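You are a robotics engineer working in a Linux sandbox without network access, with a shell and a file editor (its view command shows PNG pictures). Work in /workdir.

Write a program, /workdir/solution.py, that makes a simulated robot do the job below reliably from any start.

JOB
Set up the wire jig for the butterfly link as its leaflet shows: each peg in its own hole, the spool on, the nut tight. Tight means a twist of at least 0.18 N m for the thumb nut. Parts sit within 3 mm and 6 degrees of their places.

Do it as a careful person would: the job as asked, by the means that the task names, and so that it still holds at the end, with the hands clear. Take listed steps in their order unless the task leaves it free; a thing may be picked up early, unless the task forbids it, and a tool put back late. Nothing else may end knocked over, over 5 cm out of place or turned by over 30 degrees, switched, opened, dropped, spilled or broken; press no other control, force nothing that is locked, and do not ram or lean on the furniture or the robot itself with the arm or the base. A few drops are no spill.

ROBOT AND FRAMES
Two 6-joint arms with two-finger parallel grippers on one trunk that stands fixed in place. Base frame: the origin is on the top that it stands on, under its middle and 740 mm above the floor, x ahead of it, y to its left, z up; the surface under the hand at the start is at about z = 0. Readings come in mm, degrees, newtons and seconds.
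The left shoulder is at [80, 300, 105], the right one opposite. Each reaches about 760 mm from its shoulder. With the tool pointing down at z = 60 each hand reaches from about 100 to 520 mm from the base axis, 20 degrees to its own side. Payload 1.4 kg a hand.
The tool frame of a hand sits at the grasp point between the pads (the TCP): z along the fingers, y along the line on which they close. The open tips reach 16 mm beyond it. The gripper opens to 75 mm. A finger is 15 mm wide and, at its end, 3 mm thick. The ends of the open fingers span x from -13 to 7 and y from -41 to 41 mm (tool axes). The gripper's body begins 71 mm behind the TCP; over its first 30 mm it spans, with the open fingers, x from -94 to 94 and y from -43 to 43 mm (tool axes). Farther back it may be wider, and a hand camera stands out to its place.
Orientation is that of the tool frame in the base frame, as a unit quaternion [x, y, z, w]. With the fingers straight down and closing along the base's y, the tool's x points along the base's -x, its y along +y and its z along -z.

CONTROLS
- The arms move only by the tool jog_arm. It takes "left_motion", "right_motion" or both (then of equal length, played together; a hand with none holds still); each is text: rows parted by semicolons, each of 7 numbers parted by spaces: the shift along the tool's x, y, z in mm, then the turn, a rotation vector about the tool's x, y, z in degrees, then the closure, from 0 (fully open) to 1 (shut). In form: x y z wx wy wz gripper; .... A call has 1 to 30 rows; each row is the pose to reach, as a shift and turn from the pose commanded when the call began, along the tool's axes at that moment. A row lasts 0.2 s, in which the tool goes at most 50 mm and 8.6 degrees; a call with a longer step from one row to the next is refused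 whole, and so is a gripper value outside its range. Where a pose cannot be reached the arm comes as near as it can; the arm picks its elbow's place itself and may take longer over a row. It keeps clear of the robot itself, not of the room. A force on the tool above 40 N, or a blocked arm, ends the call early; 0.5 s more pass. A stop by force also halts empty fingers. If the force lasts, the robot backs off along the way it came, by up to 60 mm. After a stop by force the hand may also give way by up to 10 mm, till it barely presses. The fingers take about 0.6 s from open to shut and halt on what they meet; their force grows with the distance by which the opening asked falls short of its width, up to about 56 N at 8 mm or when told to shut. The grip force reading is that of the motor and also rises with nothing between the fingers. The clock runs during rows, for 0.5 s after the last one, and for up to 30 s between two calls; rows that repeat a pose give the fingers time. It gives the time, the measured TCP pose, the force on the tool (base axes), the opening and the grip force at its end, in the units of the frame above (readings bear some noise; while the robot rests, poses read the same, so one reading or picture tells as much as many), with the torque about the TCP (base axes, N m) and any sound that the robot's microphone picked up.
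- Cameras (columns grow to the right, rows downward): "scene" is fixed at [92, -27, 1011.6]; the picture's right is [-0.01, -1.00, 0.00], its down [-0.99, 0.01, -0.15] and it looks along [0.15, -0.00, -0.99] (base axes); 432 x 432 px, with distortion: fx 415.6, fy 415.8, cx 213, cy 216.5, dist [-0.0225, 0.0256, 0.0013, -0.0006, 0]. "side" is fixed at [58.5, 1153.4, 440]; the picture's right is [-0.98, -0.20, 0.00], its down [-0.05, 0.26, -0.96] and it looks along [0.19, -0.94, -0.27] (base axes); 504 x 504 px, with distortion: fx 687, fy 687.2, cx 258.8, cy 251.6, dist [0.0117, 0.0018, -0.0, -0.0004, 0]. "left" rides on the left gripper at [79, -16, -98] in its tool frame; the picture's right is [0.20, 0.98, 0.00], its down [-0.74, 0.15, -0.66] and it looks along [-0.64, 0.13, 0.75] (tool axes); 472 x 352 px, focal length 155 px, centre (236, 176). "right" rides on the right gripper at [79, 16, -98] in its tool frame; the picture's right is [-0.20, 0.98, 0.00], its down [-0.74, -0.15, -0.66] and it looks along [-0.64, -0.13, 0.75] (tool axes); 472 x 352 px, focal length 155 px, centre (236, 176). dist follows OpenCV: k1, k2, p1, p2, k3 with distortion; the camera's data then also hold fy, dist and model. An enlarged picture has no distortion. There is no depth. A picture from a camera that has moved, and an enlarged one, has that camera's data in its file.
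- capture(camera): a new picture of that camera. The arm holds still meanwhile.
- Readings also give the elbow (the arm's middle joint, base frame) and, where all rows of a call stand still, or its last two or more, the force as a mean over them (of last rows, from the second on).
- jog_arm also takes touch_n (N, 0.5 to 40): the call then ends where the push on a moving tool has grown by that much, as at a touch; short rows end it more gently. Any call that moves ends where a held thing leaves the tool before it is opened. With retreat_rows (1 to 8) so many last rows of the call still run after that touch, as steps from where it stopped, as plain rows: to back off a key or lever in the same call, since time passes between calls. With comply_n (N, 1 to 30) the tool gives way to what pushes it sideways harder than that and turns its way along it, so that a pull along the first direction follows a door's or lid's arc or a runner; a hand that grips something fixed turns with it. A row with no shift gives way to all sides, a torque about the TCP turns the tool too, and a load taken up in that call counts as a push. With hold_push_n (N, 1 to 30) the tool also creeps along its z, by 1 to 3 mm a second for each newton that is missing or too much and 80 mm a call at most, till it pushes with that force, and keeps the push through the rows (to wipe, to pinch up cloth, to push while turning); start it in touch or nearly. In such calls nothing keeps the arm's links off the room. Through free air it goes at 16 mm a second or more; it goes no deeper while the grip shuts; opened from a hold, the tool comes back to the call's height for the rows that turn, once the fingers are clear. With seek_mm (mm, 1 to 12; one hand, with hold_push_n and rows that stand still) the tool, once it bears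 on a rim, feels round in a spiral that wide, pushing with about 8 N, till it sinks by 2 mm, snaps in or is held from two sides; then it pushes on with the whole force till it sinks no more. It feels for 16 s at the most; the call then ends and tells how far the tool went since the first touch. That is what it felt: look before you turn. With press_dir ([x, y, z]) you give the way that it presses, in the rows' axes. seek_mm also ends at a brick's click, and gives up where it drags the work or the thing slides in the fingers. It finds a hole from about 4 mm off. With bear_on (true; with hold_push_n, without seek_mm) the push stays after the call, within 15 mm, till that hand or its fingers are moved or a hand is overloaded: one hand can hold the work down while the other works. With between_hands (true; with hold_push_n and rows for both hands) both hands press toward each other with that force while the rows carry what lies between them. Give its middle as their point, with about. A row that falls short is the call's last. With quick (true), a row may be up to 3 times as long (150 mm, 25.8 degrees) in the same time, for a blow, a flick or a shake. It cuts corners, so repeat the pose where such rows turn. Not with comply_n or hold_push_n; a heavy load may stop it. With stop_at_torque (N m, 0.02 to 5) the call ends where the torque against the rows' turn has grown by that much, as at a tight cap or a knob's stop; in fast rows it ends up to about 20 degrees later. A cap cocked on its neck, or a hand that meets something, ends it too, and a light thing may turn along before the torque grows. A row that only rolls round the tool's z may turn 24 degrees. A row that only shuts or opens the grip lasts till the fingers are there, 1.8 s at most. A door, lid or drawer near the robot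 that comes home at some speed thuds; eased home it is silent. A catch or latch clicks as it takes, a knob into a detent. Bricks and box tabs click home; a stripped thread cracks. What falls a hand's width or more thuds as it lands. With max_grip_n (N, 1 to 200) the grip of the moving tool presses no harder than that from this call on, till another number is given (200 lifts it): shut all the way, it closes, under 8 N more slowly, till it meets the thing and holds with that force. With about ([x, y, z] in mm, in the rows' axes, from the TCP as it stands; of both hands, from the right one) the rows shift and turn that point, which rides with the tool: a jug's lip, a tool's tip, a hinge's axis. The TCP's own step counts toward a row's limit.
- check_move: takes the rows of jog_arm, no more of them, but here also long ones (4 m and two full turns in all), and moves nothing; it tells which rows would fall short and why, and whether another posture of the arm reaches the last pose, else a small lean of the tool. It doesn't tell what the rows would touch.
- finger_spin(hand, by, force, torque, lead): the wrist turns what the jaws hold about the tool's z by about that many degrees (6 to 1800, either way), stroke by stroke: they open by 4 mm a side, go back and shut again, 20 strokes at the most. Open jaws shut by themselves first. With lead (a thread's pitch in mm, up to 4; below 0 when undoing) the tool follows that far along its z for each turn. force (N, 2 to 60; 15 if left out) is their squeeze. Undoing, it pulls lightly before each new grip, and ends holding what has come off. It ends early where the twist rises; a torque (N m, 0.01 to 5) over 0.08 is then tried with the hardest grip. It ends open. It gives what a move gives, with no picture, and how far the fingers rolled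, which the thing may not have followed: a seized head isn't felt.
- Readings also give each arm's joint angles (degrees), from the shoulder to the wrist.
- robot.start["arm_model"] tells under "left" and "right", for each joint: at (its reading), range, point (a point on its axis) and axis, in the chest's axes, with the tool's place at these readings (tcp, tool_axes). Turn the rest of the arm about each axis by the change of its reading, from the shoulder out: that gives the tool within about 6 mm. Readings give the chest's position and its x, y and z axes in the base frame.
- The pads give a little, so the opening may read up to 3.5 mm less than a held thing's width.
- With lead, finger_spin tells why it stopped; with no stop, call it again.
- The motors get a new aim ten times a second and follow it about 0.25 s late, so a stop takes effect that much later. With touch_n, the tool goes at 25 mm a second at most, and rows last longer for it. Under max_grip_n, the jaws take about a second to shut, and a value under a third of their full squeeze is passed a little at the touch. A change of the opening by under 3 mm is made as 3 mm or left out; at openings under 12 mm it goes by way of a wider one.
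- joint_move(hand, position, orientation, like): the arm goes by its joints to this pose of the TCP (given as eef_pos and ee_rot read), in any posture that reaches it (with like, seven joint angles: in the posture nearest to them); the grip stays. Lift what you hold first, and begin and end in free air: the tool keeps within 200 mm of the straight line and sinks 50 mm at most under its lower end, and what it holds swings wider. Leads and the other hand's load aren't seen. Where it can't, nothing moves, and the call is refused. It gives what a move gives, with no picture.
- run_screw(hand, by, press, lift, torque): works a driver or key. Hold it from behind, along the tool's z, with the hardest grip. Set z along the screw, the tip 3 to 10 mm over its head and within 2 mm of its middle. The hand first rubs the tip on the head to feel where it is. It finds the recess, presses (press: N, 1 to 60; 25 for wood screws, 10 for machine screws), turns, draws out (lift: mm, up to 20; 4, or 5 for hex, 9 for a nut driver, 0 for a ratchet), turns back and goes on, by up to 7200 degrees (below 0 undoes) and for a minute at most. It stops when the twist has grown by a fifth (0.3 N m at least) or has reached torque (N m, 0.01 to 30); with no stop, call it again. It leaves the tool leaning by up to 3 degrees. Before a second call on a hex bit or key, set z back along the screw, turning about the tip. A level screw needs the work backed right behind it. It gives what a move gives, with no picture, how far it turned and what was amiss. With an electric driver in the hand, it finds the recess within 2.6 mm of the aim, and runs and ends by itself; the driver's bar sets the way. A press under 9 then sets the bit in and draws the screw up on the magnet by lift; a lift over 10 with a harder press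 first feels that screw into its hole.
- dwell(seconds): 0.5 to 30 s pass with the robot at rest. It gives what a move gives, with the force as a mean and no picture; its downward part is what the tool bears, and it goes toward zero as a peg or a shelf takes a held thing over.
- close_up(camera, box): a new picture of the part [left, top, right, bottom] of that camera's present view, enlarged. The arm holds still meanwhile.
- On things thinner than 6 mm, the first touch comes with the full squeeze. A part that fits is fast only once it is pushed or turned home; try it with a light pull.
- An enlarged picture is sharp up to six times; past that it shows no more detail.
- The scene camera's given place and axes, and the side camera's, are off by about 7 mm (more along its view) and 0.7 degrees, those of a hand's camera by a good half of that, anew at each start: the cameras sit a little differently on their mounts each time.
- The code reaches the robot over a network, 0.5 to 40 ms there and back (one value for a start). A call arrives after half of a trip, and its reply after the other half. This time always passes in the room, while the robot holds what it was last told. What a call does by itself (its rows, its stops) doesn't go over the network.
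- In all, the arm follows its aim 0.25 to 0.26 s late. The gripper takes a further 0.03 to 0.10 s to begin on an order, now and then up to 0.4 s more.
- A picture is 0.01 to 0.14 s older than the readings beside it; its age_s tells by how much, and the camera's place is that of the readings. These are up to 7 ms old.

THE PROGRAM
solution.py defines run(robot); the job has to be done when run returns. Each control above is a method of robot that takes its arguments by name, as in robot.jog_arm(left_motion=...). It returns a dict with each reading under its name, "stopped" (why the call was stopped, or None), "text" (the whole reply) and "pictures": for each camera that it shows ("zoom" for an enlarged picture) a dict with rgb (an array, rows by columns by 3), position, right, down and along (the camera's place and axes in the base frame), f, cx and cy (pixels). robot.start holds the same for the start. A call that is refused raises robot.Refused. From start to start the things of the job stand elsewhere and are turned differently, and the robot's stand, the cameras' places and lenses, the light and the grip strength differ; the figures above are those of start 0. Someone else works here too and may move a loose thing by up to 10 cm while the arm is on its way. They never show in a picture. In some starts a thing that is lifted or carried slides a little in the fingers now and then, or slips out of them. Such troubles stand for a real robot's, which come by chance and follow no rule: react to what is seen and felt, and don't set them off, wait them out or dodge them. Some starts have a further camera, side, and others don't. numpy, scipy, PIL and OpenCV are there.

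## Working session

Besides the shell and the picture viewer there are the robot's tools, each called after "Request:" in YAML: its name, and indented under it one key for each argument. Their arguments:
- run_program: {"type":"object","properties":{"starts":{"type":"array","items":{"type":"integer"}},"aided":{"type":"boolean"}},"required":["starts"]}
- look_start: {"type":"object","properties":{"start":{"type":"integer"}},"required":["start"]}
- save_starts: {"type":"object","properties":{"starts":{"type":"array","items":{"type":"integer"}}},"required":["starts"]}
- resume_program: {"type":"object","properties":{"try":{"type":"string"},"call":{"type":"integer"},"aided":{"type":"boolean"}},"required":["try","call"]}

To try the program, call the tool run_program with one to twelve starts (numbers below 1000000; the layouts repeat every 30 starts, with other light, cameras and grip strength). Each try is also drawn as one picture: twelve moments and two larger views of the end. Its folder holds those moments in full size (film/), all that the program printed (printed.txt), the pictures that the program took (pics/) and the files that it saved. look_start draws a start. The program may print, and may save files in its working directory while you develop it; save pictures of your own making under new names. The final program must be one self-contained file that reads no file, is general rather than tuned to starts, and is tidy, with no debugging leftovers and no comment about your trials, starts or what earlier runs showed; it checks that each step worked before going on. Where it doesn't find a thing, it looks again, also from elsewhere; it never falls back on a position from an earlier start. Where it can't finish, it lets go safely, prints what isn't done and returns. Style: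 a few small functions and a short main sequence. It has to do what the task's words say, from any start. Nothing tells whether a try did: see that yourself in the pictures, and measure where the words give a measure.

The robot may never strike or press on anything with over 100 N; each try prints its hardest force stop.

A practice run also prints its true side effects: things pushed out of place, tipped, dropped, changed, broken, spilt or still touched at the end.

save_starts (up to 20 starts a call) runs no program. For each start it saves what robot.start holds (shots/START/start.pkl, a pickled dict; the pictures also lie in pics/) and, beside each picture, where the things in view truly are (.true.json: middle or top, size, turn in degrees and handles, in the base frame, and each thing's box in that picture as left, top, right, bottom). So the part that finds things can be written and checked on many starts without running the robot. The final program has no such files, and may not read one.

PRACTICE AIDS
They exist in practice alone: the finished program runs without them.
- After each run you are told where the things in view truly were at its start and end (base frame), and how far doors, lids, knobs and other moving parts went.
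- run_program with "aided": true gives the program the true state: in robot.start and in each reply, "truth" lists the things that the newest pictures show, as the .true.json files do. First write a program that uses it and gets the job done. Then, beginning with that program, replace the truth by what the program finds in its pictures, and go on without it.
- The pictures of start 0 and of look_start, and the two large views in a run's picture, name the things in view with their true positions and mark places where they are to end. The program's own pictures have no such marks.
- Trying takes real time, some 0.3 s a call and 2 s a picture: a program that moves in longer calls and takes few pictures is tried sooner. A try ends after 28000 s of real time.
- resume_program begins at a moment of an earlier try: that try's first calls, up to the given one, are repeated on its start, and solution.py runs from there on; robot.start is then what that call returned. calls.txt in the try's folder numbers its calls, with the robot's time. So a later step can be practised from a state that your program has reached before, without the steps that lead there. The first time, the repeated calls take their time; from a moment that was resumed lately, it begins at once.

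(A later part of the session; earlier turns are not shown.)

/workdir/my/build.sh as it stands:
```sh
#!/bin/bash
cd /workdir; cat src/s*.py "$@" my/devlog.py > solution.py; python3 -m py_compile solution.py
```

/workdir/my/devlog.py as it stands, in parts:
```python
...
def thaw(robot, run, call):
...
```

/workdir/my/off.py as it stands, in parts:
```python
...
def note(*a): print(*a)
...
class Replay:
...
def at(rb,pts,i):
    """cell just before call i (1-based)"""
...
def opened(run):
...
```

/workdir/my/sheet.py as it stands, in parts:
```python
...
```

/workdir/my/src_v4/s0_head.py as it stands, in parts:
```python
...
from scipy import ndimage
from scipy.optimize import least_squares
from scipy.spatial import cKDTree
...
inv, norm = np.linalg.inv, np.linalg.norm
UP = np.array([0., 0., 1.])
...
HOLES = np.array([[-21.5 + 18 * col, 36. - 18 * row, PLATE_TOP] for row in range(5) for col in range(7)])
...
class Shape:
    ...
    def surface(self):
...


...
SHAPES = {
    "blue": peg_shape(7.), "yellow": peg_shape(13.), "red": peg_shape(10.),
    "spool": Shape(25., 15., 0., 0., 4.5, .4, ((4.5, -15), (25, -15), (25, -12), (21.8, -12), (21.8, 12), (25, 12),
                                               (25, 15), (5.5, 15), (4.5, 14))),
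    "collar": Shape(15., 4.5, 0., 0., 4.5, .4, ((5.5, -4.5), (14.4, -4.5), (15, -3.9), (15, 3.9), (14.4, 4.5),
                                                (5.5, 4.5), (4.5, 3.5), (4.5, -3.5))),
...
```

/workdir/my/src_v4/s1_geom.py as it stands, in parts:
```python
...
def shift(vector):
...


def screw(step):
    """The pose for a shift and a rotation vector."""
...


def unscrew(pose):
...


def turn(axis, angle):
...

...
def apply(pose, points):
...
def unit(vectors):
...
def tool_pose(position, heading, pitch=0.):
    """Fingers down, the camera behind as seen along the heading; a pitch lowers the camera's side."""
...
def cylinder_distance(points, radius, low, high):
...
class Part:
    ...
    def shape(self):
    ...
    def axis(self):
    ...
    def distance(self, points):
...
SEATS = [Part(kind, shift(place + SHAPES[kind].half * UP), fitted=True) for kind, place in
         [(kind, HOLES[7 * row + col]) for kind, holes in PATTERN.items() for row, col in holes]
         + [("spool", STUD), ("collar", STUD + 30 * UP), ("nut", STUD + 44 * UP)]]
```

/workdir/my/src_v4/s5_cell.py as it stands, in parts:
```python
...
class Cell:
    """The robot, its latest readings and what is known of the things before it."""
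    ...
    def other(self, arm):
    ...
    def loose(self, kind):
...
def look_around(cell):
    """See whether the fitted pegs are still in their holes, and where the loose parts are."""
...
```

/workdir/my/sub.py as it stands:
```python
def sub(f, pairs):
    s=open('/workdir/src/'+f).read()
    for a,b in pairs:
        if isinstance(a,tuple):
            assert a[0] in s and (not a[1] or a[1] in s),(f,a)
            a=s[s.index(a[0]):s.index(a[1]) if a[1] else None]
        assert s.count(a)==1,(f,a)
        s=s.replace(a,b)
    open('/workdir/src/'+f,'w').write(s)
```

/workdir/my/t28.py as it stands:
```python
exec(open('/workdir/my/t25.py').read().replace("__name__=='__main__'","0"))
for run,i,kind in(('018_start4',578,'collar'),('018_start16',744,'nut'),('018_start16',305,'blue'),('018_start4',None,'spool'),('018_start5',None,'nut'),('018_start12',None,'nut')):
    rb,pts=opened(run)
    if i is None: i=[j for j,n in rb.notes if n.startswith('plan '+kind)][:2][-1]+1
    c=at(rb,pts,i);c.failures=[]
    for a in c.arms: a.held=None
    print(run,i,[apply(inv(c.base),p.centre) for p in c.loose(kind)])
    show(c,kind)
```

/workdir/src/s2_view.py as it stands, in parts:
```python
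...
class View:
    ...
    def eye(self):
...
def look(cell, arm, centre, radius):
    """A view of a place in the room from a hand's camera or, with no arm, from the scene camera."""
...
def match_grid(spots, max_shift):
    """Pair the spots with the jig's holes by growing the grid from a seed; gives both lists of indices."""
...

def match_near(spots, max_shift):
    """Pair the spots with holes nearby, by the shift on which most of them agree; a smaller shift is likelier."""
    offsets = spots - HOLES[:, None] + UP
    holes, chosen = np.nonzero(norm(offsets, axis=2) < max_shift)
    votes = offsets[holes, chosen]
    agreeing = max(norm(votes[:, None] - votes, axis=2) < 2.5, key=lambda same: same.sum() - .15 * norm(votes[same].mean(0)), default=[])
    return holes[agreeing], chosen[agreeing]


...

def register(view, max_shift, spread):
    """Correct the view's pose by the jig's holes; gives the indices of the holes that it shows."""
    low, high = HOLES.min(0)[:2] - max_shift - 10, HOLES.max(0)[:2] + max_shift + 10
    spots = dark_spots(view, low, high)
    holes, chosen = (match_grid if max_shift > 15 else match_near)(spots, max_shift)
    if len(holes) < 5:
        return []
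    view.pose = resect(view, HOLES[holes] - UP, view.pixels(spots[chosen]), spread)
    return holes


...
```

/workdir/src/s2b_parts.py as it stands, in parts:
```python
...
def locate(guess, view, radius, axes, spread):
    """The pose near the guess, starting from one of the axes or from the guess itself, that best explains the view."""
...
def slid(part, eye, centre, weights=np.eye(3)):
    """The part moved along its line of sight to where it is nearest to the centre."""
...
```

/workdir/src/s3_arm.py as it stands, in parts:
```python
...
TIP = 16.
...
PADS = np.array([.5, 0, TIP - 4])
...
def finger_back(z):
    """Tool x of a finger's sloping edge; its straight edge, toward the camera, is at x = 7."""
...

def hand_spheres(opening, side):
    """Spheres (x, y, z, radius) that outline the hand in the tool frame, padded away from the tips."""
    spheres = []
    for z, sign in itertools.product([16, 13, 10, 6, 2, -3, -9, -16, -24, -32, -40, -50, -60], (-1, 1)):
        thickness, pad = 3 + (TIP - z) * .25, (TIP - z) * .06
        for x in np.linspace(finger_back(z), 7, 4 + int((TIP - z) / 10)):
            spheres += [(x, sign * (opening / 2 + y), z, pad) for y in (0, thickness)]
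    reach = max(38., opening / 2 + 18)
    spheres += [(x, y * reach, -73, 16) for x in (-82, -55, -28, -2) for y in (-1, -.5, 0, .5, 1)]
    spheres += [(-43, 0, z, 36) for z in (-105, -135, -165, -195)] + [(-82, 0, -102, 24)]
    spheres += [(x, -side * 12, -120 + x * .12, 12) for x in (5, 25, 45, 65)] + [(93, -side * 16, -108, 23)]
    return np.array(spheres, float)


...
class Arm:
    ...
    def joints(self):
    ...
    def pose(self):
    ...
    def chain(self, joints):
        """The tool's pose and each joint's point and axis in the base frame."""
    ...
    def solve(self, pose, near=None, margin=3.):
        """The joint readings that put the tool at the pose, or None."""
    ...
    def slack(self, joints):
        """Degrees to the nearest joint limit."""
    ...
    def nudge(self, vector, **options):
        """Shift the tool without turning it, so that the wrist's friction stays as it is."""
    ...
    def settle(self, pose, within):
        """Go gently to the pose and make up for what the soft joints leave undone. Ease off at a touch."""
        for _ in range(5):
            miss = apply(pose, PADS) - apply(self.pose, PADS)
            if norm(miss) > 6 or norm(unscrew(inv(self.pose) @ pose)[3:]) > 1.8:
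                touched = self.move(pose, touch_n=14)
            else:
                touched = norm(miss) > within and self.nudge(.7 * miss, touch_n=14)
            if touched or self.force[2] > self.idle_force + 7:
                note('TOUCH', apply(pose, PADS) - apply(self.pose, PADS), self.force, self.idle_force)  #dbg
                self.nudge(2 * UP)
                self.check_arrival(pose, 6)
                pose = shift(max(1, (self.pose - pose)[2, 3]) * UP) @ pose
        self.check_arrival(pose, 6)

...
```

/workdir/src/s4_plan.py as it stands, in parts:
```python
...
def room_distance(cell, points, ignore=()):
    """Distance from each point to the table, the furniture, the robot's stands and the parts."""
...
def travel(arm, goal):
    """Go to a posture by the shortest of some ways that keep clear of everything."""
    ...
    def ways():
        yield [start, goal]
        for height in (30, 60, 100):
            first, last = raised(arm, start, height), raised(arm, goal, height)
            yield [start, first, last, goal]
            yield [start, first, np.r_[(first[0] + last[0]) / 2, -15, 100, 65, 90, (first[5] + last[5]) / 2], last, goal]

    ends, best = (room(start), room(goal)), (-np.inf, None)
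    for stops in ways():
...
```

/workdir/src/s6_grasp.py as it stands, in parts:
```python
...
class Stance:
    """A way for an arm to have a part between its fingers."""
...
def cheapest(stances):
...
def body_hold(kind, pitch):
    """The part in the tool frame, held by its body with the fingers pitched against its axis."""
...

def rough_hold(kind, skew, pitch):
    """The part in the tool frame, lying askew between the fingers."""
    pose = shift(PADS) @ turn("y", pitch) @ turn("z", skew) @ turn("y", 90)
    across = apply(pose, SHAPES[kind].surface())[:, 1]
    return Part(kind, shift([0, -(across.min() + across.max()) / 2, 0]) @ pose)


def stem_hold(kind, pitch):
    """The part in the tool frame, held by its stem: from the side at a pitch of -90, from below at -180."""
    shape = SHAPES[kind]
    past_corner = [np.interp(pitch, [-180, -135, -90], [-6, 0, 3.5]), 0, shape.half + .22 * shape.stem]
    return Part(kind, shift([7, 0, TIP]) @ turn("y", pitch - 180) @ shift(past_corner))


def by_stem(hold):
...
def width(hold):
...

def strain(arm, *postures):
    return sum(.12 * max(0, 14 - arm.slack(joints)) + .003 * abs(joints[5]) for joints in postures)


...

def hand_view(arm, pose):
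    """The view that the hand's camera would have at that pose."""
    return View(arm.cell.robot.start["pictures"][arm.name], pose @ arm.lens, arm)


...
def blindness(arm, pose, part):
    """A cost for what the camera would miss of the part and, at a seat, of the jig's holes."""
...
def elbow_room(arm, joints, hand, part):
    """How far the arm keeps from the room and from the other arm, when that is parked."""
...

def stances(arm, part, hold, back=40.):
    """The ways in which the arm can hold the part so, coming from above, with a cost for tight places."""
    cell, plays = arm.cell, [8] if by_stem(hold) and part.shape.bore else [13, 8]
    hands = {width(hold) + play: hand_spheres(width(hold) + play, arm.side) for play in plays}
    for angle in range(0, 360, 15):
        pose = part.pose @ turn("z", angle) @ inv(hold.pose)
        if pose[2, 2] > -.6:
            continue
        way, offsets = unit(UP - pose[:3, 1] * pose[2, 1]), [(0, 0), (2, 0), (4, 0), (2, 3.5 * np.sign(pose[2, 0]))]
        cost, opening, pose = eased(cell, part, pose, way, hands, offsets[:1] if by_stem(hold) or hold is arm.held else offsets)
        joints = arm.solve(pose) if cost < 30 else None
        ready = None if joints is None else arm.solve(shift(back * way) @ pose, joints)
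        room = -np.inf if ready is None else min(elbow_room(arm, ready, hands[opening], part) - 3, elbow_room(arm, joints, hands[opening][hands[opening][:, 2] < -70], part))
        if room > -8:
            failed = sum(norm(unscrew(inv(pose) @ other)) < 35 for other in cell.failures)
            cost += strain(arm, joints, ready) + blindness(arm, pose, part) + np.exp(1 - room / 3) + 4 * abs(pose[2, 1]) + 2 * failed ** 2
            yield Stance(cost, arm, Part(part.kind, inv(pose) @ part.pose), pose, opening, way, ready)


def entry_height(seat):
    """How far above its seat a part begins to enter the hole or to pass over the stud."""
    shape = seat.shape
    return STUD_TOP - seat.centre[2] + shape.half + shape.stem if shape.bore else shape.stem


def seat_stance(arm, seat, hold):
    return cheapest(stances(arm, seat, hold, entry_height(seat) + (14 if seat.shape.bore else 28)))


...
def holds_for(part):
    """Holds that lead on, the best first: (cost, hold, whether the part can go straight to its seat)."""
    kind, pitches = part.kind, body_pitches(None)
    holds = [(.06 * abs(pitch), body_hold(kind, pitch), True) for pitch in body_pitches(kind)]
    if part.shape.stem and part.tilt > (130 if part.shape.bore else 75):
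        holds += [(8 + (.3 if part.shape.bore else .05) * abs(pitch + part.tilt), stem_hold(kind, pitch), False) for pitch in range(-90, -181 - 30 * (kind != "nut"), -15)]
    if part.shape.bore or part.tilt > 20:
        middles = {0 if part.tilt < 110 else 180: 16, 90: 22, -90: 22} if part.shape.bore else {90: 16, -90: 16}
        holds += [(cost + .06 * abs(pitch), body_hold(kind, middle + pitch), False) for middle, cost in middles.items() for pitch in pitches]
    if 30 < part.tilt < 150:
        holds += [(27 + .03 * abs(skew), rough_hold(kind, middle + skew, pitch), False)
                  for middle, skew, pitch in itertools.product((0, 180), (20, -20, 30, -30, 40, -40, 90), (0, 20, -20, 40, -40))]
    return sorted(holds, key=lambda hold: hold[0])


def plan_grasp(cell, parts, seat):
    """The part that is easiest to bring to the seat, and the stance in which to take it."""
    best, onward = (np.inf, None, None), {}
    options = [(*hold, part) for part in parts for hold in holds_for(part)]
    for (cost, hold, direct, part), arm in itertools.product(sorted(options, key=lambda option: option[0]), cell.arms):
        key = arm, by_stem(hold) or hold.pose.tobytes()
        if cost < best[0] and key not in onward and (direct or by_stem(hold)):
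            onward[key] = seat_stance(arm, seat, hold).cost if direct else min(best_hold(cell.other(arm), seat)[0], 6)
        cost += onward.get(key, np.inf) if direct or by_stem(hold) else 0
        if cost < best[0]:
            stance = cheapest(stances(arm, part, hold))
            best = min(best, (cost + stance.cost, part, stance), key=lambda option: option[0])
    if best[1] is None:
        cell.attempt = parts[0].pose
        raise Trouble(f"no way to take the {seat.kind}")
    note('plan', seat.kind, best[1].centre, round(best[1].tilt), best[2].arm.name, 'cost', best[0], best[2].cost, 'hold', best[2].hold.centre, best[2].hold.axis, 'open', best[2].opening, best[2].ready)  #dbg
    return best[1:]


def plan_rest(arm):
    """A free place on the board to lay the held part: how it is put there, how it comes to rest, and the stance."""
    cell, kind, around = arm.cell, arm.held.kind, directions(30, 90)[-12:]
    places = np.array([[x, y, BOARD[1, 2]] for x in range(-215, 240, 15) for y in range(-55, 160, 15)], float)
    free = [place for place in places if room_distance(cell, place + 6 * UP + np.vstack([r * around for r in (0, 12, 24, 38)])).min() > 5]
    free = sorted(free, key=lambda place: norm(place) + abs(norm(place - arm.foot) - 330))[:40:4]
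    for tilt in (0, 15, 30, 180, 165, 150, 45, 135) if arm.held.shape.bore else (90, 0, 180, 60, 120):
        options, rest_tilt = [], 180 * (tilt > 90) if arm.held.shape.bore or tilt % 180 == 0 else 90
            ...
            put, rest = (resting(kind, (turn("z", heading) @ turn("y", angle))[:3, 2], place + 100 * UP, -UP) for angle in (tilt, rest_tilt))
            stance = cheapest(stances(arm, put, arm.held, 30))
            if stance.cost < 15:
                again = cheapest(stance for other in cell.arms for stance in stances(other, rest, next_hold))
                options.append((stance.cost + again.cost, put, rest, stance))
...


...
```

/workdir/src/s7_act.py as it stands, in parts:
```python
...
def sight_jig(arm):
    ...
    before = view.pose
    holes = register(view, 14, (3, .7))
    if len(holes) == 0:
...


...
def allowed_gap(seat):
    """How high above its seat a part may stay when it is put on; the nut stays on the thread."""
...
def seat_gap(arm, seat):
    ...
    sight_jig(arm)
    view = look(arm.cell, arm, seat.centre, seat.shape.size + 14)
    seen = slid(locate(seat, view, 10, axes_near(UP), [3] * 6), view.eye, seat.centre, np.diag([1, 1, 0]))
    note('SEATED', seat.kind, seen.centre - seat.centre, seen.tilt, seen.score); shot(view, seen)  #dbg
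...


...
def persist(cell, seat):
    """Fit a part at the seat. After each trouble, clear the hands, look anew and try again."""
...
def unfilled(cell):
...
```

```bash
cd /workdir && cat > my/t34.py <<'EOF'
exec(open('/workdir/my/off.py').read())
def seg(p,a,b):
    t=np.clip((p-a)@(b-a)/((b-a)@(b-a)),0,1);return norm(p-a-t[:,None]*(b-a),axis=1),t
rows=[]
for d in sorted(glob.glob('/workdir/runs/01[789]_*')):
    run=d.split('/')[-1];rb=Replay(run);c=Cell(rb)
    for i,(nm,k,r) in enumerate(rb.log):
        if nm!='jog_arm' or isinstance(r,str): continue
        a=c.arms['right_motion' in k];c.state=r
        if a.joints[2]<125: continue
        tool,P,_=a.chain(a.joints);h=hand_spheres(a.opening,a.side);ce=apply(tool,h[:,:3])
        g,t=seg(ce,P[1],P[2]);g-=h[:,3];cam=apply(tool,a.mount[:3,3])[None]
        b=cylinder_distance(ce-P[0]*[1,1,0],0,0,105)-h[:,3]
        rows.append(("meet" in r['text'],run,i+1,a.joints.round().tolist(),round(g.min()),h[g.argmin()].round().tolist(),round(t[g.argmin()],2),'cam',round(seg(cam,P[1],P[2])[0][0]),'wrist',seg(P[3:5],P[1],P[2])[0].round().tolist(),'base',round(b.min()),h[b.argmin()].round().tolist()))
seen=set()
for r in rows:
    if r[0] and (r[1],r[3][0]//5) not in seen: seen.add((r[1],r[3][0]//5));print(*r)
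for key in (lambda r:r[4],lambda r:r[8],lambda r:r[12],lambda r:-r[3][2]):
    seen=set();print()
    for r in sorted([r for r in rows if not r[0]],key=key):
        if r[1] not in seen and len(seen)<4: seen.add(r[1]);print(*r)
EOF
python3 my/t34.py
```

```text
True 017_start5 1415 [43.0, -54.0, 130.0, 77.0, 89.0, -2.0] 22 [93.0, 16.0, -108.0, 23.0] 0.36 cam 53 wrist [226.0, 227.0] base 75 [93.0, 16.0, -108.0, 23.0]
True 017_start5 1535 [47.0, -55.0, 130.0, 77.0, 90.0, -0.0] 22 [93.0, 16.0, -108.0, 23.0] 0.37 cam 53 wrist [225.0, 226.0] base 76 [93.0, 16.0, -108.0, 23.0]
True 018_start16 745 [67.0, -4.0, 128.0, 74.0, 92.0, -7.0] 31 [93.0, -16.0, -108.0, 23.0] 0.33 cam 64 wrist [231.0, 241.0] base 91 [93.0, -16.0, -108.0, 23.0]
True 018_start16 775 [48.0, -3.0, 130.0, 74.0, 85.0, -10.0] 23 [93.0, -16.0, -108.0, 23.0] 0.34 cam 56 wrist [227.0, 232.0] base 87 [93.0, -16.0, -108.0, 23.0]
True 018_start16 778 [51.0, -2.0, 131.0, 74.0, 86.0, -10.0] 22 [93.0, -16.0, -108.0, 23.0] 0.32 cam 54 wrist [225.0, 231.0] base 83 [93.0, -16.0, -108.0, 23.0]
True 018_start4 582 [44.0, -0.0, 130.0, 76.0, 92.0, -7.0] 21 [93.0, -16.0, -108.0, 23.0] 0.36 cam 52 wrist [226.0, 228.0] base 84 [7.0, -24.0, 16.0, 0.0]
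True 018_start5 726 [138.0, -11.0, 140.0, 50.0, 118.0, -95.0] 123 [-82.0, -44.0, -73.0, 16.0] 0.0 cam 235 wrist [205.0, 232.0] base 141 [-82.0, -44.0, -73.0, 16.0]
True 019_start14 600 [-51.0, -47.0, 154.0, 55.0, 56.0, -60.0] 49 [45.0, -12.0, -115.0, 12.0] 0.0 cam 71 wrist [160.0, 158.0] base 58 [93.0, -16.0, -108.0, 23.0]

False 018_start4 617 [43.0, -0.0, 130.0, 76.0, 92.0, -8.0] 20 [93.0, -16.0, -108.0, 23.0] 0.35 cam 52 wrist [225.0, 228.0] base 84 [7.0, -28.0, 16.0, 0.0]
False 018_start16 742 [45.0, -3.0, 131.0, 74.0, 86.0, -10.0] 21 [93.0, -16.0, -108.0, 23.0] 0.32 cam 53 wrist [224.0, 230.0] base 82 [93.0, -16.0, -108.0, 23.0]
False 017_start5 1825 [-7.0, -46.0, 133.0, 70.0, 90.0, 3.0] 26 [93.0, -16.0, -108.0, 23.0] 0.28 cam 58 wrist [220.0, 228.0] base 62 [93.0, -16.0, -108.0, 23.0]
False 018_start5 847 [109.0, -30.0, 125.0, 83.0, 89.0, -0.0] 31 [93.0, -16.0, -108.0, 23.0] 0.46 cam 62 wrist [235.0, 235.0] base 98 [7.0, 29.0, 16.0, 0.0]

False 018_start4 652 [51.0, -4.0, 131.0, 76.0, 94.0, -10.0] 21 [93.0, -16.0, -108.0, 23.0] 0.35 cam 51 wrist [224.0, 227.0] base 84 [7.0, -30.0, 16.0, 0.0]
False 018_start16 742 [45.0, -3.0, 131.0, 74.0, 86.0, -10.0] 21 [93.0, -16.0, -108.0, 23.0] 0.32 cam 53 wrist [224.0, 230.0] base 82 [93.0, -16.0, -108.0, 23.0]
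False 017_start5 1826 [-13.0, -46.0, 133.0, 71.0, 90.0, 3.0] 26 [93.0, -16.0, -108.0, 23.0] 0.28 cam 57 wrist [220.0, 226.0] base 63 [93.0, -16.0, -108.0, 23.0]
False 019_start14 591 [-58.0, -48.0, 148.0, 65.0, 49.0, -68.0] 46 [93.0, -16.0, -108.0, 23.0] 0.0 cam 60 wrist [180.0, 172.0] base 58 [93.0, -16.0, -108.0, 23.0]

False 019_start14 626 [-57.0, -48.0, 149.0, 64.0, 49.0, -66.0] 45 [93.0, -16.0, -108.0, 23.0] 0.0 cam 60 wrist [177.0, 170.0] base 56 [93.0, -16.0, -108.0, 23.0]
False 017_start5 1825 [-7.0, -46.0, 133.0, 70.0, 90.0, 3.0] 26 [93.0, -16.0, -108.0, 23.0] 0.28 cam 58 wrist [220.0, 228.0] base 62 [93.0, -16.0, -108.0, 23.0]
False 018_start5 670 [121.0, -45.0, 129.0, 65.0, 108.0, 3.0] 40 [93.0, -16.0, -108.0, 23.0] 0.21 cam 75 wrist [228.0, 248.0] base 64 [93.0, -16.0, -108.0, 23.0]
False 017_start13 1311 [-26.0, -42.0, 130.0, 66.0, 90.0, -1.0] 37 [93.0, -16.0, -108.0, 23.0] 0.24 cam 71 wrist [226.0, 244.0] base 66 [93.0, -16.0, -108.0, 23.0]

False 018_start5 693 [120.0, -41.0, 162.0, 21.0, 114.0, 28.0] 92 [93.0, -16.0, -108.0, 23.0] 0.0 cam 120 wrist [135.0, 173.0] base 88 [93.0, -16.0, -108.0, 23.0]
False 017_start5 969 [118.0, -41.0, 161.0, 22.0, 112.0, 26.0] 86 [93.0, -16.0, -108.0, 23.0] 0.0 cam 114 wrist [137.0, 174.0] base 82 [93.0, -16.0, -108.0, 23.0]
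False 018_start13 495 [15.0, -12.0, 154.0, -70.0, 20.0, -4.0] 192 [-43.0, 0.0, -195.0, 36.0] 0.29 cam 278 wrist [163.0, 232.0] base 223 [-43.0, 0.0, -195.0, 36.0]
False 019_start14 597 [-51.0, -47.0, 154.0, 56.0, 56.0, -61.0] 50 [45.0, -12.0, -115.0, 12.0] 0.0 cam 69 wrist [163.0, 161.0] base 59 [93.0, -16.0, -108.0, 23.0]
```

```bash
cd /workdir && cat > /tmp/e.py <<'EOF'
exec(open('/workdir/my/sub.py').read())
sub('s2_view.py',[
('''def match_near(spots, max_shift):
    """Pair the spots with holes nearby,''','''def match_near(spots, max_shift, parts):
    """Pair the spots with empty holes nearby,'''),
('''    holes, chosen = np.nonzero(norm(offsets, axis=2) < max_shift)
''','''    empty = np.array([[all(part.distance(hole + UP) > 0 for part in parts)] for hole in HOLES])
    holes, chosen = np.nonzero((norm(offsets, axis=2) < max_shift) & empty)
'''),
('def register(view, max_shift, spread):','def register(view, max_shift, spread, parts=()):'),
('(match_grid if max_shift > 15 else match_near)(spots, max_shift)','match_grid(spots, max_shift) if max_shift > 15 else match_near(spots, max_shift, parts)')])
sub('s7_act.py',[('register(view, 14, (3, .7))','register(view, 14, (3, .7), arm.cell.parts)'),
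('''    view = look(arm.cell, arm, seat.centre, seat.shape.size + 14)
    seen = slid(locate(seat, view, 10,''','''    guess = Part(seat.kind, shift(allowed_gap(seat) / 3 * UP) @ seat.pose)
    view = look(arm.cell, arm, guess.centre, seat.shape.size + 14)
    seen = slid(locate(guess, view, 10,''')])
sub('s3_arm.py',[
('''        for _ in range(5):
            miss = apply(pose, PADS)''','''        gain = np.interp(self.joints[2], [35, 65], [.3, .7])
        for _ in range(6):
            miss = apply(pose, PADS)'''),
('self.nudge(.7 * miss,','self.nudge(gain * miss,')])
sub('s4_plan.py',[
('''(first[5] + last[5]) / 2], last, goal]
''','''(first[5] + last[5]) / 2], last, goal]
            yield [start, first, *[np.r_[joints[0], arm.parked[1:5], joints[5]] for joints in (first, last)], last, goal]
''')])
sub('s6_grasp.py',[
(('def strain(','def hand_view'),'''def bite(hold):
    """How far inside their outline both fingers touch the part."""
    x, y, z = apply(hold.pose, hold.shape.surface()).T
    touched = [np.c_[x, z][sign * y > (sign * y).max() - .3] for sign in (-1, 1)]
    between = [np.linspace(points[:, None], points, 5).T for points in touched]
    return min(np.minimum.reduce([TIP - z, 7 - x, x - finger_back(z)]).max() for x, z in between)


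def strain(arm, *postures):
    """A cost for postures near a joint's end, with the elbow stretched or folded, or with the wrist rolled."""
    return sum(.12 * max(0, 14 - arm.slack(joints)) + max(0, .05 * (58 - joints[2]), .25 * (joints[2] - 144)) + .003 * abs(joints[5])
               for joints in postures)


def eased(cell, part, pose, way, hands, offsets):
    """The cost of having the fingers about the part, with the opening and the slight shift that suit the room best."""
    options, widest = [], max(hands)
    for (opening, hand), (rise, aside) in itertools.product(hands.items(), offsets):
        moved = shift(rise * way + aside * pose[:3, 0]) @ pose
        gaps = room_distance(cell, apply(moved, hand[:, :3]), [part]) - hand[:, 3]
        cost = .15 * np.exp(-gaps / 2.5).sum() + np.exp(2.7 - gaps.min()) + .1 * (rise ** 2 + aside ** 2 + widest - opening)
        if len(offsets) > 1 and cost < 30:
            cost += np.exp(2.5 - bite(Part(part.kind, inv(moved) @ part.pose)))
        options.append((cost, opening, moved))
        if cost < .5 or gaps.min() < -9:
            break
    return min(options, key=lambda option: option[0])


'''),
('+ 2 * failed ** 2','+ 3 * failed ** 2')])
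EOF
python3 /tmp/e.py; cat > /tmp/t.py <<'EOF'
exec(open('/workdir/my/off.py').read())
for k in SHAPES: print(k,[round(bite(Part(k,shift(r*UP)@body_hold(k,p).pose)),1) for p in(0,30,90) for r in(0,4)],[round(bite(rough_hold(k,s,p)),1) for s in(20,40,90) for p in(0,40)])
rb,pts=opened('019_start5');c=at(rb,pts,616);a=c.arms[0]
a.follow=lambda path:print(len(path),np.array(path)[::4].round())
travel(a,plan_rest(a)[2].ready)
EOF
python3 /tmp/t.py; python3 my/t28.py
```

```text
blue [np.float64(8.3), np.float64(7.9), np.float64(10.1), np.float64(7.8), np.float64(5.8), np.float64(1.8)] [np.float64(1.4), np.float64(1.1), np.float64(-3.2), np.float64(-4.0), np.float64(6.1), np.float64(6.1)]
yellow [np.float64(6.5), np.float64(6.5), np.float64(10.0), np.float64(6.9), np.float64(4.0), np.float64(0.0)] [np.float64(3.5), np.float64(1.6), np.float64(4.0), np.float64(3.5), np.float64(6.1), np.float64(6.1)]
red [np.float64(6.5), np.float64(6.5), np.float64(10.0), np.float64(6.9), np.float64(4.0), np.float64(0.0)] [np.float64(2.4), np.float64(0.9), np.float64(-3.2), np.float64(-4.0), np.float64(6.1), np.float64(6.1)]
spool [np.float64(6.5), np.float64(6.5), np.float64(11.3), np.float64(8.2), np.float64(4.0), np.float64(0.0)] [np.float64(1.0), np.float64(0.4), np.float64(1.9), np.float64(1.1), np.float64(16.0), np.float64(15.8)]
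collar [np.float64(6.5), np.float64(3.9), np.float64(7.4), np.float64(3.4), np.float64(4.0), np.float64(0.0)] [np.float64(4.0), np.float64(3.1), np.float64(0.7), np.float64(0.3), np.float64(12.4), np.float64(12.6)]
nut [np.float64(6.5), np.float64(3.6), np.float64(7.1), np.float64(3.1), np.float64(4.0), np.float64(0.0)] [np.float64(4.0), np.float64(3.3), np.float64(0.8), np.float64(0.3), np.float64(9.9), np.float64(9.8)]
31 [[125. -16. 130.  68. 100. -93.]
 [125. -31. 112.  78.  92. -93.]
 [112. -35. 108.  80.  90. -85.]
 [ 95. -35. 108.  80.  90. -74.]
 [ 78. -35. 108.  80.  90. -62.]
 [ 61. -35. 108.  80.  90. -51.]
 [ 52. -18. 102.  80.  91. -46.]
 [ 52.  15.  90.  80.  94. -46.]]
018_start4 578 [array([138.84, 250.52,  13.  ])]
no way to take the collar 5.647599458694458
018_start16 744 [array([125.74, 239.75,  12.5 ])]
no way to take the nut 1.9376442432403564
018_start16 305 [array([ 330.35, -319.51,    7.  ])]
plan blue [322.5    0.53   7.  ] 90 right cost 16.50305054319807 7.374601114107282 hold [18.42  0.   12.5 ] [ 1. -0. -0.] open 19.0 [  9.84  -2.57 121.38  59.35  90.66 -98.59]
   tool z [-0. -0. -1.] x [ 1.    0.04 -0.  ] blind 5.4 t 6.9
   seat inf None
018_start4 452 [array([174.25, 193.1 ,  25.  ])]
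plan spool [-194.38   98.95   25.  ] 0 left cost 2.3869817832365 0.18621669802168225 hold [ 0.5 -0.  12. ] [-0.  0. -1.] open 63.0 [ 39.18 -16.6  129.35  65.15  88.69  18.06]
   tool z [-0.  0. -1.] x [-0.87 -0.5   0.  ] blind 0.0 t 1.7
   seat 2.18244944632607 [-0. -1. -0.]
018_start5 669 [array([-8.3 , 82.08,  4.5 ])]
plan nut [-241.32 -125.84    4.5 ] 180 left cost 21.166570351494336 4.5665703514943345 hold [-0.2   0.   15.94] [-0.17  0.    0.98] open 39.4 [124.34 -12.86 133.31  61.1   99.28 -93.66]
   tool z [ 0.17  0.04 -0.98] x [0.95 0.26 0.18] blind 0.0 t 1.3
   seat inf None
   rest [-65.  110.   14.5] [ 0.  0. -1.] 1.2919434835781687 2.8
018_start12 566 [array([145.52, 199.05,  11.5 ])]
plan nut [-223.23 -100.38   11.5 ] 30 left cost 4.798189750499715 3.3042769118741235 hold [ 1.47  0.   13.75] [-0.  0. -1.] open 39.4 [ 79.8  -30.93 139.57  69.93 117.73  74.89]
   tool z [ 0.    0.5  -0.87] x [-0.26 -0.84 -0.48] blind 0.0 t 0.3
   seat 1.4125133731404271 [-0. -1. -0.]
```

```bash
cd /workdir && cat > /tmp/t.py <<'EOF'
exec(open('/workdir/my/off.py').read())
from scipy.optimize import minimize
rng=np.random.default_rng(0)
for run,i,kind in(('019_start4',465,'collar'),('018_start16',744,'nut')):
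    rb,pts=opened(run);c=at(rb,pts,i);c.failures=[]
    part=c.loose(kind)[0];res=[]
    for arm in c.arms:
        arm.held=None;H={}
        def f(v,show=False):
            pose=shift(part.centre)@screw([0,0,0,v[1],v[2],0])@tool_pose((0,0,0),v[0])@shift(-PADS-[v[3]/5,0,v[4]/5])
            hold=Part(kind,inv(pose)@part.pose);w=round(width(hold)+8)
            if w not in H: H[w]=hand_spheres(w,arm.side)
            h=H[w];g=room_distance(c,apply(pose,h[:,:3]),[part])-h[:,3]
            j=arm.solve(pose) if g.min()>-25 else None
            if j is None: return 100.
            room=elbow_room(arm,j,h[h[:,2]<-70],part);b=bite(hold)
            if show: return arm.name,round(g.min(),1),round(room,1),round(b,1),hold.centre,hold.axis,j.round(),pose[2,1].round(2)
            return np.log(np.exp(2.7-g.min())+np.exp(1-room/3)+np.exp(2.5-b)+4*abs(pose[2,1]))
        S=sorted((rng.uniform([-180,-40,-40,-5,-5],[180,40,40,5,5]) for _ in range(1500)),key=f)[:6]
        for v in S:
            r=minimize(f,v,method='Nelder-Mead',options=dict(maxfev=250,initial_simplex=np.vstack([v,v+10*np.eye(5)])));res.append((np.exp(r.fun),f(r.x,True)))
    for r in sorted(res,key=lambda r:r[0])[:8]: print(round(r[0],1),*r[1])
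    print()
EOF
python3 /tmp/t.py
```

```text
3.5 right 2.2 9.5 2.1 [-1.08  0.   14.45] [ 0.95  0.05 -0.31] [ 68.  55.  57.  58.  58. 115.] -0.05
7.0 left 1.7 1.7 1.5 [-2.73 -0.   15.9 ] [ 0.87  0.36 -0.33] [ 25.  10. 133.  68.  84.   5.] -0.0
7.1 left 1.8 0.7 1.8 [-0.54  0.   15.39] [ 0.75  0.43 -0.5 ] [ 14.   2. 138.  65.  80.   7.] -0.07
7.3 left 2.0 0.4 1.5 [-0.69  0.   15.6 ] [ 0.76  0.43 -0.49] [ 14.   2. 138.  65.  80.   7.] -0.07
8.8 left 1.4 1.4 1.4 [-0.97  0.   12.93] [ 0.47  0.51 -0.72] [ -1. -14. 147.  61.  75.  15.] -0.14
9.5 left 1.3 0.7 1.3 [-1.3  -0.   16.42] [ 0.8   0.39 -0.45] [ 26.   1. 137.  65.  85.   8.] 0.02
28.9 left -0.3 -2.6 2.4 [ 1.02 -0.   13.18] [ 0.49  0.42 -0.76] [-20.  -4. 148.  61.  66.   5.] -0.28
1069.9 right -4.3 1.3 2.4 [ 1.   -0.   12.27] [-0.83  0.53 -0.15] [75. 41. 79. 22. 69. -7.] 0.2

5.1 left 2.3 4.6 2.4 [-1.6  -0.   15.05] [ 0.76 -0.38 -0.53] [ 36. -12. 143.  64.  72. -49.] -0.46
5.9 right 2.2 1.2 1.8 [-0.65 -0.   15.43] [ 0.89  0.38 -0.25] [ 71.  52.  61.  55.  61. 115.] -0.07
29.0 left -0.1 2.7 0.3 [ 1.65 -0.   13.51] [-0.59  0.72 -0.36] [ 14.  -7. 144.  70.  89.  85.] 0.54
30.0 left 0.0 0.5 -0.1 [ 0.81 -0.   13.19] [ 0.41  0.66 -0.63] [  8.  -6. 145.  60.  75.  13.] -0.14
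30.1 left 0.1 2.4 -0.0 [ 2.19  0.   13.47] [-0.6   0.72 -0.35] [ 16.  -8. 144.  70.  90.  86.] 0.53
30.4 left -0.1 -1.6 0.3 [ 0.16  0.   12.26] [ 0.41  0.65 -0.64] [  6.  -5. 145.  60.  74.  11.] -0.16
35.1 right -0.4 2.4 0.1 [ 2.67  0.   13.68] [-0.72  0.67 -0.18] [75. 62. 37. 60. 64. 10.] 0.48
42.0 left -0.4 2.5 -0.3 [ 0.86 -0.   14.54] [-0.49  0.77 -0.42] [ 10.  -6. 144.  68.  87.  76.] 0.51
```

```bash
cd /workdir && cat > /tmp/e.py <<'EOF'
exec(open('/workdir/my/sub.py').read())
sub('s0_head.py',[('import least_squares','import differential_evolution, least_squares')])
sub('s3_arm.py',[('def hand_spheres(','@functools.lru_cache(maxsize=300)\ndef hand_spheres(')])
sub('s6_grasp.py',[
(('def rough_hold(','def stem_hold'),''),
(('def bite(','def strain'),'''def looseness(hold):
    """A cost for fingers that touch the part near their edges, or not opposite each other."""
    points = apply(hold.pose, hold.shape.surface())
    touched = [points[across > across.max() - .3] for across in (points[:, 1], -points[:, 1])]
    first, second = (np.linspace(patch, patch.mean(0), 3).reshape(-1, 3) for patch in touched)
    bites = [np.minimum.reduce([TIP - z, 7 - x, x - finger_back(z)]) for x, _, z in (first.T, second.T)]
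    askew = norm(unit(first[:, None] - second)[..., ::2], axis=2)
    return (np.exp(2.5 - np.minimum.outer(*bites)) + (askew / .25) ** 4).min()


'''),
(('def eased(','def hand_view'),'''def crowding(arm, part, pose, opening):
    """A cost for how near the hand, with its fingers about the part, comes to other things."""
    hand = hand_spheres(opening, arm.side)
    gaps = room_distance(arm.cell, apply(pose, hand[:, :3]), [part]) - hand[:, 3]
    return .15 * np.exp(-gaps / 2.5).sum() + np.exp(2.7 - gaps.min())


def way_up(pose):
    """The steepest way up between the fingers."""
    return unit(UP - pose[:3, 1] * pose[2, 1])


def eased(arm, part, hold, pose):
    """The cost of having the fingers about the part, with the opening and the slight shift that suit the room best."""
    options, fixed = [], by_stem(hold) or hold is arm.held
    offsets = [(0, 0)] if fixed else [(0, 0), (2, 0), (4, 0), (2, 3.5 * np.sign(pose[2, 0]))]
    for play, (rise, aside) in itertools.product([8] if by_stem(hold) and part.shape.bore else [13, 8], offsets):
        moved, opening = shift(rise * way_up(pose) + aside * pose[:3, 0]) @ pose, width(hold) + play
        cost = crowding(arm, part, moved, opening) + .1 * (rise ** 2 + aside ** 2 + 13 - play)
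        if cost < 30 and not fixed:
            cost += looseness(Part(part.kind, inv(moved) @ part.pose))
        options.append((cost, moved, opening))
        if not .5 < cost < 1e5:
            break
    return min(options, key=lambda option: option[0])


'''),
(('def stances(','def entry_height'),'''def stance_at(arm, part, cost, pose, opening, back=40.):
    """The stance with the tool at that pose, coming from above. The arm's troubles add to its cost."""
    hand, way = hand_spheres(opening, arm.side), way_up(pose)
    joints = arm.solve(pose) if cost < 30 else None
    ready = None if joints is None else arm.solve(shift(back * way) @ pose, joints)
    room = -np.inf if ready is None else min(elbow_room(arm, ready, hand, part) - 3, elbow_room(arm, joints, hand[hand[:, 2] < -70], part))
    if room < -8:
        return Stance(np.inf)
    failed = sum(norm(unscrew(inv(pose) @ other)) < 35 for other in arm.cell.failures)
    cost += strain(arm, joints, ready) + blindness(arm, pose, part) + np.exp(1 - room / 3) + 4 * abs(pose[2, 1]) + 3 * failed ** 2
    return Stance(cost, arm, Part(part.kind, inv(pose) @ part.pose), pose, opening, way, ready)


def best_stance(arm, part, hold, back=40.):
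    """The best way for the arm to hold the part so."""
    poses = [part.pose @ turn("z", angle) @ inv(hold.pose) for angle in range(0, 360, 15)]
    return cheapest(stance_at(arm, part, *eased(arm, part, hold, pose), back) for pose in poses if pose[2, 2] < -.6)


def any_stance(arm, part):
    """The best way to lift a part out of a tight place, however askew it then lies in the fingers."""
    def grip(heading, lean_x, lean_y, aside, depth):
        pose = screw([*part.centre, lean_x, lean_y, 0]) @ tool_pose(0 * UP, heading) @ shift([aside, 0, depth] - PADS)
        across = apply(inv(pose) @ part.pose, part.shape.surface())[:, 1]
        pose, opening = pose @ shift([0, (across.min() + across.max()) / 2, 0]), np.round(np.ptp(across)) + 9
        return crowding(arm, part, pose, opening) + looseness(Part(part.kind, inv(pose) @ part.pose)), pose, opening

    def badness(values):
        option = grip(*values)
        return np.log(min(stance_at(arm, part, *option).cost, max(option[0], 1e3)))

    ranges = [[(first, first + 90), (-40, 40), (-40, 40), (-5, 5), (-5, 8)] for first in range(0, 360, 90)]
    found = [differential_evolution(badness, bounds, popsize=8, maxiter=25, tol=0, polish=False, seed=0).x for bounds in ranges]
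    return cheapest(stance_at(arm, part, *grip(*values)) for values in found)


'''),
('cheapest(stances(arm, seat, hold, entry_height(seat) + (14 if seat.shape.bore else 28)))','best_stance(arm, seat, hold, entry_height(seat) + (14 if seat.shape.bore else 28))'),
(('    if 30 < part.tilt < 150:','    return sorted(holds'),''),
('''            stance = cheapest(stances(arm, part, hold))
            best = min(best, (cost + stance.cost, part, stance), key=lambda option: option[0])
''','''            stance = best_stance(arm, part, hold)
            best = min(best, (cost + stance.cost, part, stance), key=lambda option: option[0])
    for part, arm in itertools.product(parts, cell.arms):
        if best[0] > 29:
            stance = any_stance(arm, part)
            best = min(best, (24 + stance.cost, part, stance), key=lambda option: option[0])
'''),
('cheapest(stances(arm, put, arm.held, 30))','best_stance(arm, put, arm.held, 30)'),
('cheapest(stance for other in cell.arms for stance in stances(other, rest, next_hold))','cheapest(best_stance(other, rest, next_hold) for other in cell.arms)'),
])
EOF
python3 /tmp/e.py; grep -n "stances(" src/*.py; python3 my/t28.py; python3 my/t25.py
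```

```text
018_start4 578 [array([138.84, 250.52,  13.  ])]
plan collar [-261.08  108.95   13.  ] 41 left cost 38.16725532341458 14.167255323414583 hold [-1.34  0.   13.28] [ 0.5   0.51 -0.7 ] open 39.0 [ -3.69 -17.35 139.53  73.    75.9   12.2 ]
   tool z [ 0.   -0.36 -0.93] x [-0.36 -0.87  0.34] blind 0.0 t 11.8
   seat inf None
   rest [-20. 110.  21.] [-0.25  0.43  0.87] 1.812896325457706 15.8
018_start16 744 [array([125.74, 239.75,  12.5 ])]
plan nut [-269.29  -65.96   12.5 ] 50 left cost 42.364885157338875 18.364885157338875 hold [-2.95 -0.   15.41] [ 0.92 -0.32 -0.21] open 36.0 [ 56.28  -1.6  130.49  75.26  86.57 -32.01]
   tool z [-0.46 -0.22 -0.86] x [-0.88  0.28  0.39] blind 0.0 t 5.8
   seat inf None
   rest [-80. 110.  22.] [0.71 0.   0.71] 0.7282547390931113 8.0
018_start16 305 [array([ 330.35, -319.51,    7.  ])]
plan blue [322.5    0.53   7.  ] 90 right cost 16.50305054319807 7.374601114107282 hold [18.42  0.   12.5 ] [ 1. -0. -0.] open 19.0 [  9.84  -2.57 121.38  59.35  90.66 -98.59]
   tool z [-0. -0. -1.] x [ 1.    0.04 -0.  ] blind 5.4 t 6.3
   seat inf None
018_start4 452 [array([174.25, 193.1 ,  25.  ])]
plan spool [-194.38   98.95   25.  ] 0 left cost 2.3869817832365 0.18621669802168225 hold [ 0.5 -0.  12. ] [-0.  0. -1.] open 63.0 [ 39.18 -16.6  129.35  65.15  88.69  18.06]
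   tool z [-0.  0. -1.] x [-0.87 -0.5   0.  ] blind 0.0 t 1.6
   seat 2.18244944632607 [-0. -1. -0.]
018_start5 669 [array([-8.3 , 82.08,  4.5 ])]
plan nut [-241.32 -125.84    4.5 ] 180 left cost 21.166570351494336 4.5665703514943345 hold [-0.2   0.   15.94] [-0.17  0.    0.98] open 39.4 [124.34 -12.86 133.31  61.1   99.28 -93.66]
   tool z [ 0.17  0.04 -0.98] x [0.95 0.26 0.18] blind 0.0 t 1.3
   seat inf None
   rest [-65.  110.   14.5] [ 0.  0. -1.] 1.2919434835781687 2.5
018_start12 566 [array([145.52, 199.05,  11.5 ])]
plan nut [-223.23 -100.38   11.5 ] 30 left cost 4.798189750499715 3.3042769118741235 hold [ 1.47  0.   13.75] [-0.  0. -1.] open 39.4 [ 79.8  -30.93 139.57  69.93 117.73  74.89]
   tool z [ 0.    0.5  -0.87] x [-0.26 -0.84 -0.48] blind 0.0 t 0.3
   seat 1.4125133731404271 [-0. -1. -0.]
plan blue [411.11  20.17   7.  ] 90 right cost 30.10396562585952 6.103965625859519 hold [ 4.89 -4.22 16.67] [ 0.36 -0.92  0.19] open 38.0 [ -0.08  26.58  92.54  71.47 109.58 -52.43]
   tool z [ 0.27 -0.27 -0.92] x [ 0.56 -0.73  0.38] blind 0.0 t 14.6
   seat inf None
   rest [ 55. 110.  17.] [-0.5  -0.87  0.  ] 3.1346432174471883 15.1
plan blue [118.8  -41.15  25.5 ] 45 left cost 11.809928406243625 8.561457270068487 hold [ 4.52 -0.   13.93] [ 0.5   0.   -0.87] open 26.86 [ 60.6   31.28  73.82  58.9   86.84 -12.41]
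   tool z [ 0.25  0.05 -0.97] x [-0.95 -0.18 -0.26] blind 4.3 t 4.8
   seat 2.631270834522843 [-0.22  0.84  0.5 ]
plan blue [119.27 -42.09  22.  ] 60 left cost 23.121274891015766 5.321274891015765 hold [ 0.5 -0.  12. ] [ 0.87 -0.   -0.5 ] open 26.86 [ 62.51  49.12  46.15  83.56  89.93 -18.45]
   tool z [-0. -0. -1.] x [-1.   -0.05  0.  ] blind 2.1 t 5.3
   seat inf None
   rest [-65. 110.  17.] [-0.5  -0.87  0.  ] 12.611248463170263 8.1
plan red [277.08  65.88  16.82] 0 right cost 5.967455857853778 3.496399961189542 hold [ 0.5  0.  12. ] [ 0.34 -0.   -0.94] open 32.8 [-2.11 41.88 65.48 82.56 73.18 49.98]
   tool z [-0.34 -0.   -0.94] x [-0.94  0.    0.34] blind 1.1 t 4.7
   seat 1.6059783563715606 [-0.91 -0.24  0.34]
plan nut [-239.83 -123.57    4.5 ] 180 left cost 21.440657203142706 4.840657203142703 hold [-0.19  0.   15.94] [-0.17  0.    0.98] open 39.4 [123.37 -13.24 133.53  61.26  99.22 -94.58]
   tool z [ 0.17  0.04 -0.98] x [0.95 0.25 0.17] blind 0.0 t 1.3
   seat inf None
   rest [-65.  110.   14.5] [ 0.  0. -1.] 1.291581971140828 2.5
plan spool [-211.28   73.23   25.  ] 0 left cost 2.3841083926104285 0.1710417499868595 hold [ 0.5  0.  12. ] [-0.  0. -1.] open 63.0 [ 41.08 -11.34 125.78  67.74  89.01  18.17]
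   tool z [-0.  0. -1.] x [-0.87 -0.5   0.  ] blind 0.0 t 1.7
   seat 2.1947510037365365 [-0. -1. -0.]
plan spool [-182.3  155.9   25. ] 0 left cost 2.42880529771928 0.22849589519344354 hold [ 0.5  0.  12. ] [-0.  0. -1.] open 63.0 [ 30.95 -10.27 124.61  63.66  88.87 -20.19]
   tool z [-0.  0. -1.] x [-1.  0.  0.] blind 0.0 t 1.8
   seat 2.181993763637102 [-0. -1. -0.]
```

```bash
cd /workdir && cat > /tmp/e.py <<'EOF'
exec(open('/workdir/my/sub.py').read())
sub('s6_grasp.py',[
('opening, back=40.):\n    """The stance with','opening, back=40., limit=30.):\n    """The stance with'),
('arm.solve(pose) if cost < 30 else None','arm.solve(pose) if cost < limit else None'),
('    if room < -8:\n','    if np.exp(1 - room / 3) > limit:\n'),
('''        return crowding(arm, part, pose, opening) + looseness(Part(part.kind, inv(pose) @ part.pose)), pose, opening
''','''        hold = Part(part.kind, inv(pose) @ part.pose)
        return crowding(arm, part, pose, opening) + looseness(hold) + 5 * hold.axis[1] ** 2, pose, opening
'''),
('''        return np.log(min(stance_at(arm, part, *option).cost, max(option[0], 1e3)))
''','''        return min(stance_at(arm, part, *option, limit=1e5).cost, 1e6 + option[0])
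'''),('maxiter=25','maxiter=30')])
EOF
python3 /tmp/e.py; python3 my/t28.py | head -10
```

```text
018_start4 578 [array([138.84, 250.52,  13.  ])]
plan collar [-261.08  108.95   13.  ] 41 left cost 33.985248205052955 9.985248205052951 hold [-2.73  0.   16.  ] [ 0.89  0.33 -0.32] open 40.0 [ 25.43   4.62 128.14  78.24  85.32   3.96]
   tool z [-0.47 -0.27 -0.84] x [-0.72 -0.43  0.55] blind 0.0 t 36.8
   seat inf None
   rest [-65.  110.   23.5] [-0.35 -0.61  0.71] 2.780127094139265 43.2
018_start16 744 [array([125.74, 239.75,  12.5 ])]
plan nut [-269.29  -65.96   12.5 ] 50 left cost 37.21745019076384 13.21745019076384 hold [-1.72  0.   15.77] [ 0.81 -0.37 -0.46] open 36.0 [ 36.57  -9.39 132.8   74.58  76.23 -49.06]
   tool z [-0.16 -0.43 -0.89] x [-0.98  0.17  0.09] blind 2.6 t 33.6
   seat inf None
   rest [-80.  110.   21.5] [0.5  0.   0.87] 1.1965206130401937 35.0
```

```bash
cd /workdir && cat > my/res.sh <<'EOF'
#!/bin/bash
# res.sh run call nfitted
cat > /tmp/res.py <<E
def run(robot):
    cell = thaw(robot, '$1', $2)
    cell.parts = [p for p in cell.parts if not p.fitted] + SEATS[:$3]
    for seat in unfilled(cell):
        persist(cell, seat)
    look_around(cell); note('DONE', len(unfilled(cell)))
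E
/workdir/my/build.sh /tmp/res.py
EOF
chmod +x my/res.sh; my/res.sh 019_start4 455 9; sed -n 454,457p runs/019_start4/calls.txt | cut -c1-100; grep -E "SEATED collar|plan nut" runs/019_start5/notes.txt runs/018_start16/notes.txt| cut -c1-80 | head -6
```

```text
454 554.0 s close_up
455 554.1 s close_up
456 561.1 s jog_arm
457 564.1 s jog_arm
runs/019_start5/notes.txt:591 SEATED collar [ 0.28  0.   -0.73] 0.30 2.01
runs/019_start5/notes.txt:591 plan nut [-243.37 -124.13    9.5 ] 0 left cost 15.
runs/019_start5/notes.txt:598 plan nut [-241.42 -125.03    4.5 ] 180 left cost 2
runs/018_start16/notes.txt:740 SEATED collar [-0.13  0.16  0.35] 0.32 1.82
runs/018_start16/notes.txt:740 plan nut [-262.    -62.63   12.  ] 45 left cost 2
runs/018_start16/notes.txt:743 plan nut [-269.29  -65.96   12.5 ] 50 left cost 2
```

Request:
resume_program:
  try: "019_start4"
  call: 455

```text
start 4: the program ran to its end; ended at 1001 s after 232 calls; force stops 0; side effects: none; picture: runs/020_start4/film.png
truly, at the start (base frame, mm): small blue peg middle [248.0, -244.0, 15.0], turned 172.0 degrees; small blue peg middle [256.0, -166.0, 25.0], turned 123.0 degrees; small blue peg middle [366.0, -14.0, 25.0], turned 24.0 degrees; small blue peg middle [126.0, -71.0, 15.0], turned -1.0 degrees; medium red peg middle [404.0, -44.0, 25.0], turned 51.0 degrees; medium red peg middle [509.0, -86.0, 25.0], turned 17.0 degrees; large yellow peg middle [293.0, -282.0, 15.0], turned 107.0 degrees; large yellow peg middle [260.0, 148.0, 25.0], turned -121.0 degrees; copper wire spool middle [228.0, 221.0, 25.0], turned -16.0 degrees; brake collar middle [140.0, 244.0, 13.0], turned 153.0 degrees; thumb nut middle [65.0, 112.0, 17.0], turned -27.0 degrees; short brown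 ring cone middle [309.0, 451.0, 28.0], turned -50.0 degrees; wire jig leaflet middle [485.0, 171.0, 133.0], turned -50.0 degrees; tall brown ring cone middle [303.0, 505.0, 40.0], turned -50.0 degrees; teal t-shirt middle [612.0, -412.0, 36.0], its own corners (two of the hem, then the upper outer ends) [[666.0, -470.0, 5.0], [614.0, -419.0, 5.0], [656.0, -311.0, 5.0], [588.0, -503.0, 5.0]], the middle of its top edge [576.0, -333.0, 9.0], 20% lying open; white basket middle [621.0, -408.0, 43.0], turned 40.0 degrees
truly, at the end (base frame, mm): small blue peg middle [198.0, -14.0, 32.0], turned -143.0 degrees; small blue peg middle [274.0, -21.0, 32.0], turned 154.0 degrees; small blue peg middle [267.0, -97.0, 32.0], turned 24.0 degrees; small blue peg middle [246.0, -44.0, 32.0], turned -14.0 degrees; medium red peg middle [207.0, -53.0, 32.0], turned 157.0 degrees; medium red peg middle [230.0, -81.0, 32.0], turned -59.0 degrees; large yellow peg middle [283.0, -60.0, 32.0], turned 122.0 degrees; large yellow peg middle [237.0, -5.0, 32.0], turned -137.0 degrees; copper wire spool middle [180.0, 36.0, 43.0], turned 89.0 degrees; brake collar middle [180.0, 37.0, 62.0], turned 3.0 degrees; thumb nut middle [179.0, 37.0, 74.0], turned 54.0 degrees; short brown ring cone middle [309.0, 451.0, 28.0], turned -50.0 degrees; tall brown ring cone middle [303.0, 505.0, 40.0], turned -50.0 degrees; wire jig leaflet middle [485.0, 171.0, 133.0], turned -50.0 degrees
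```

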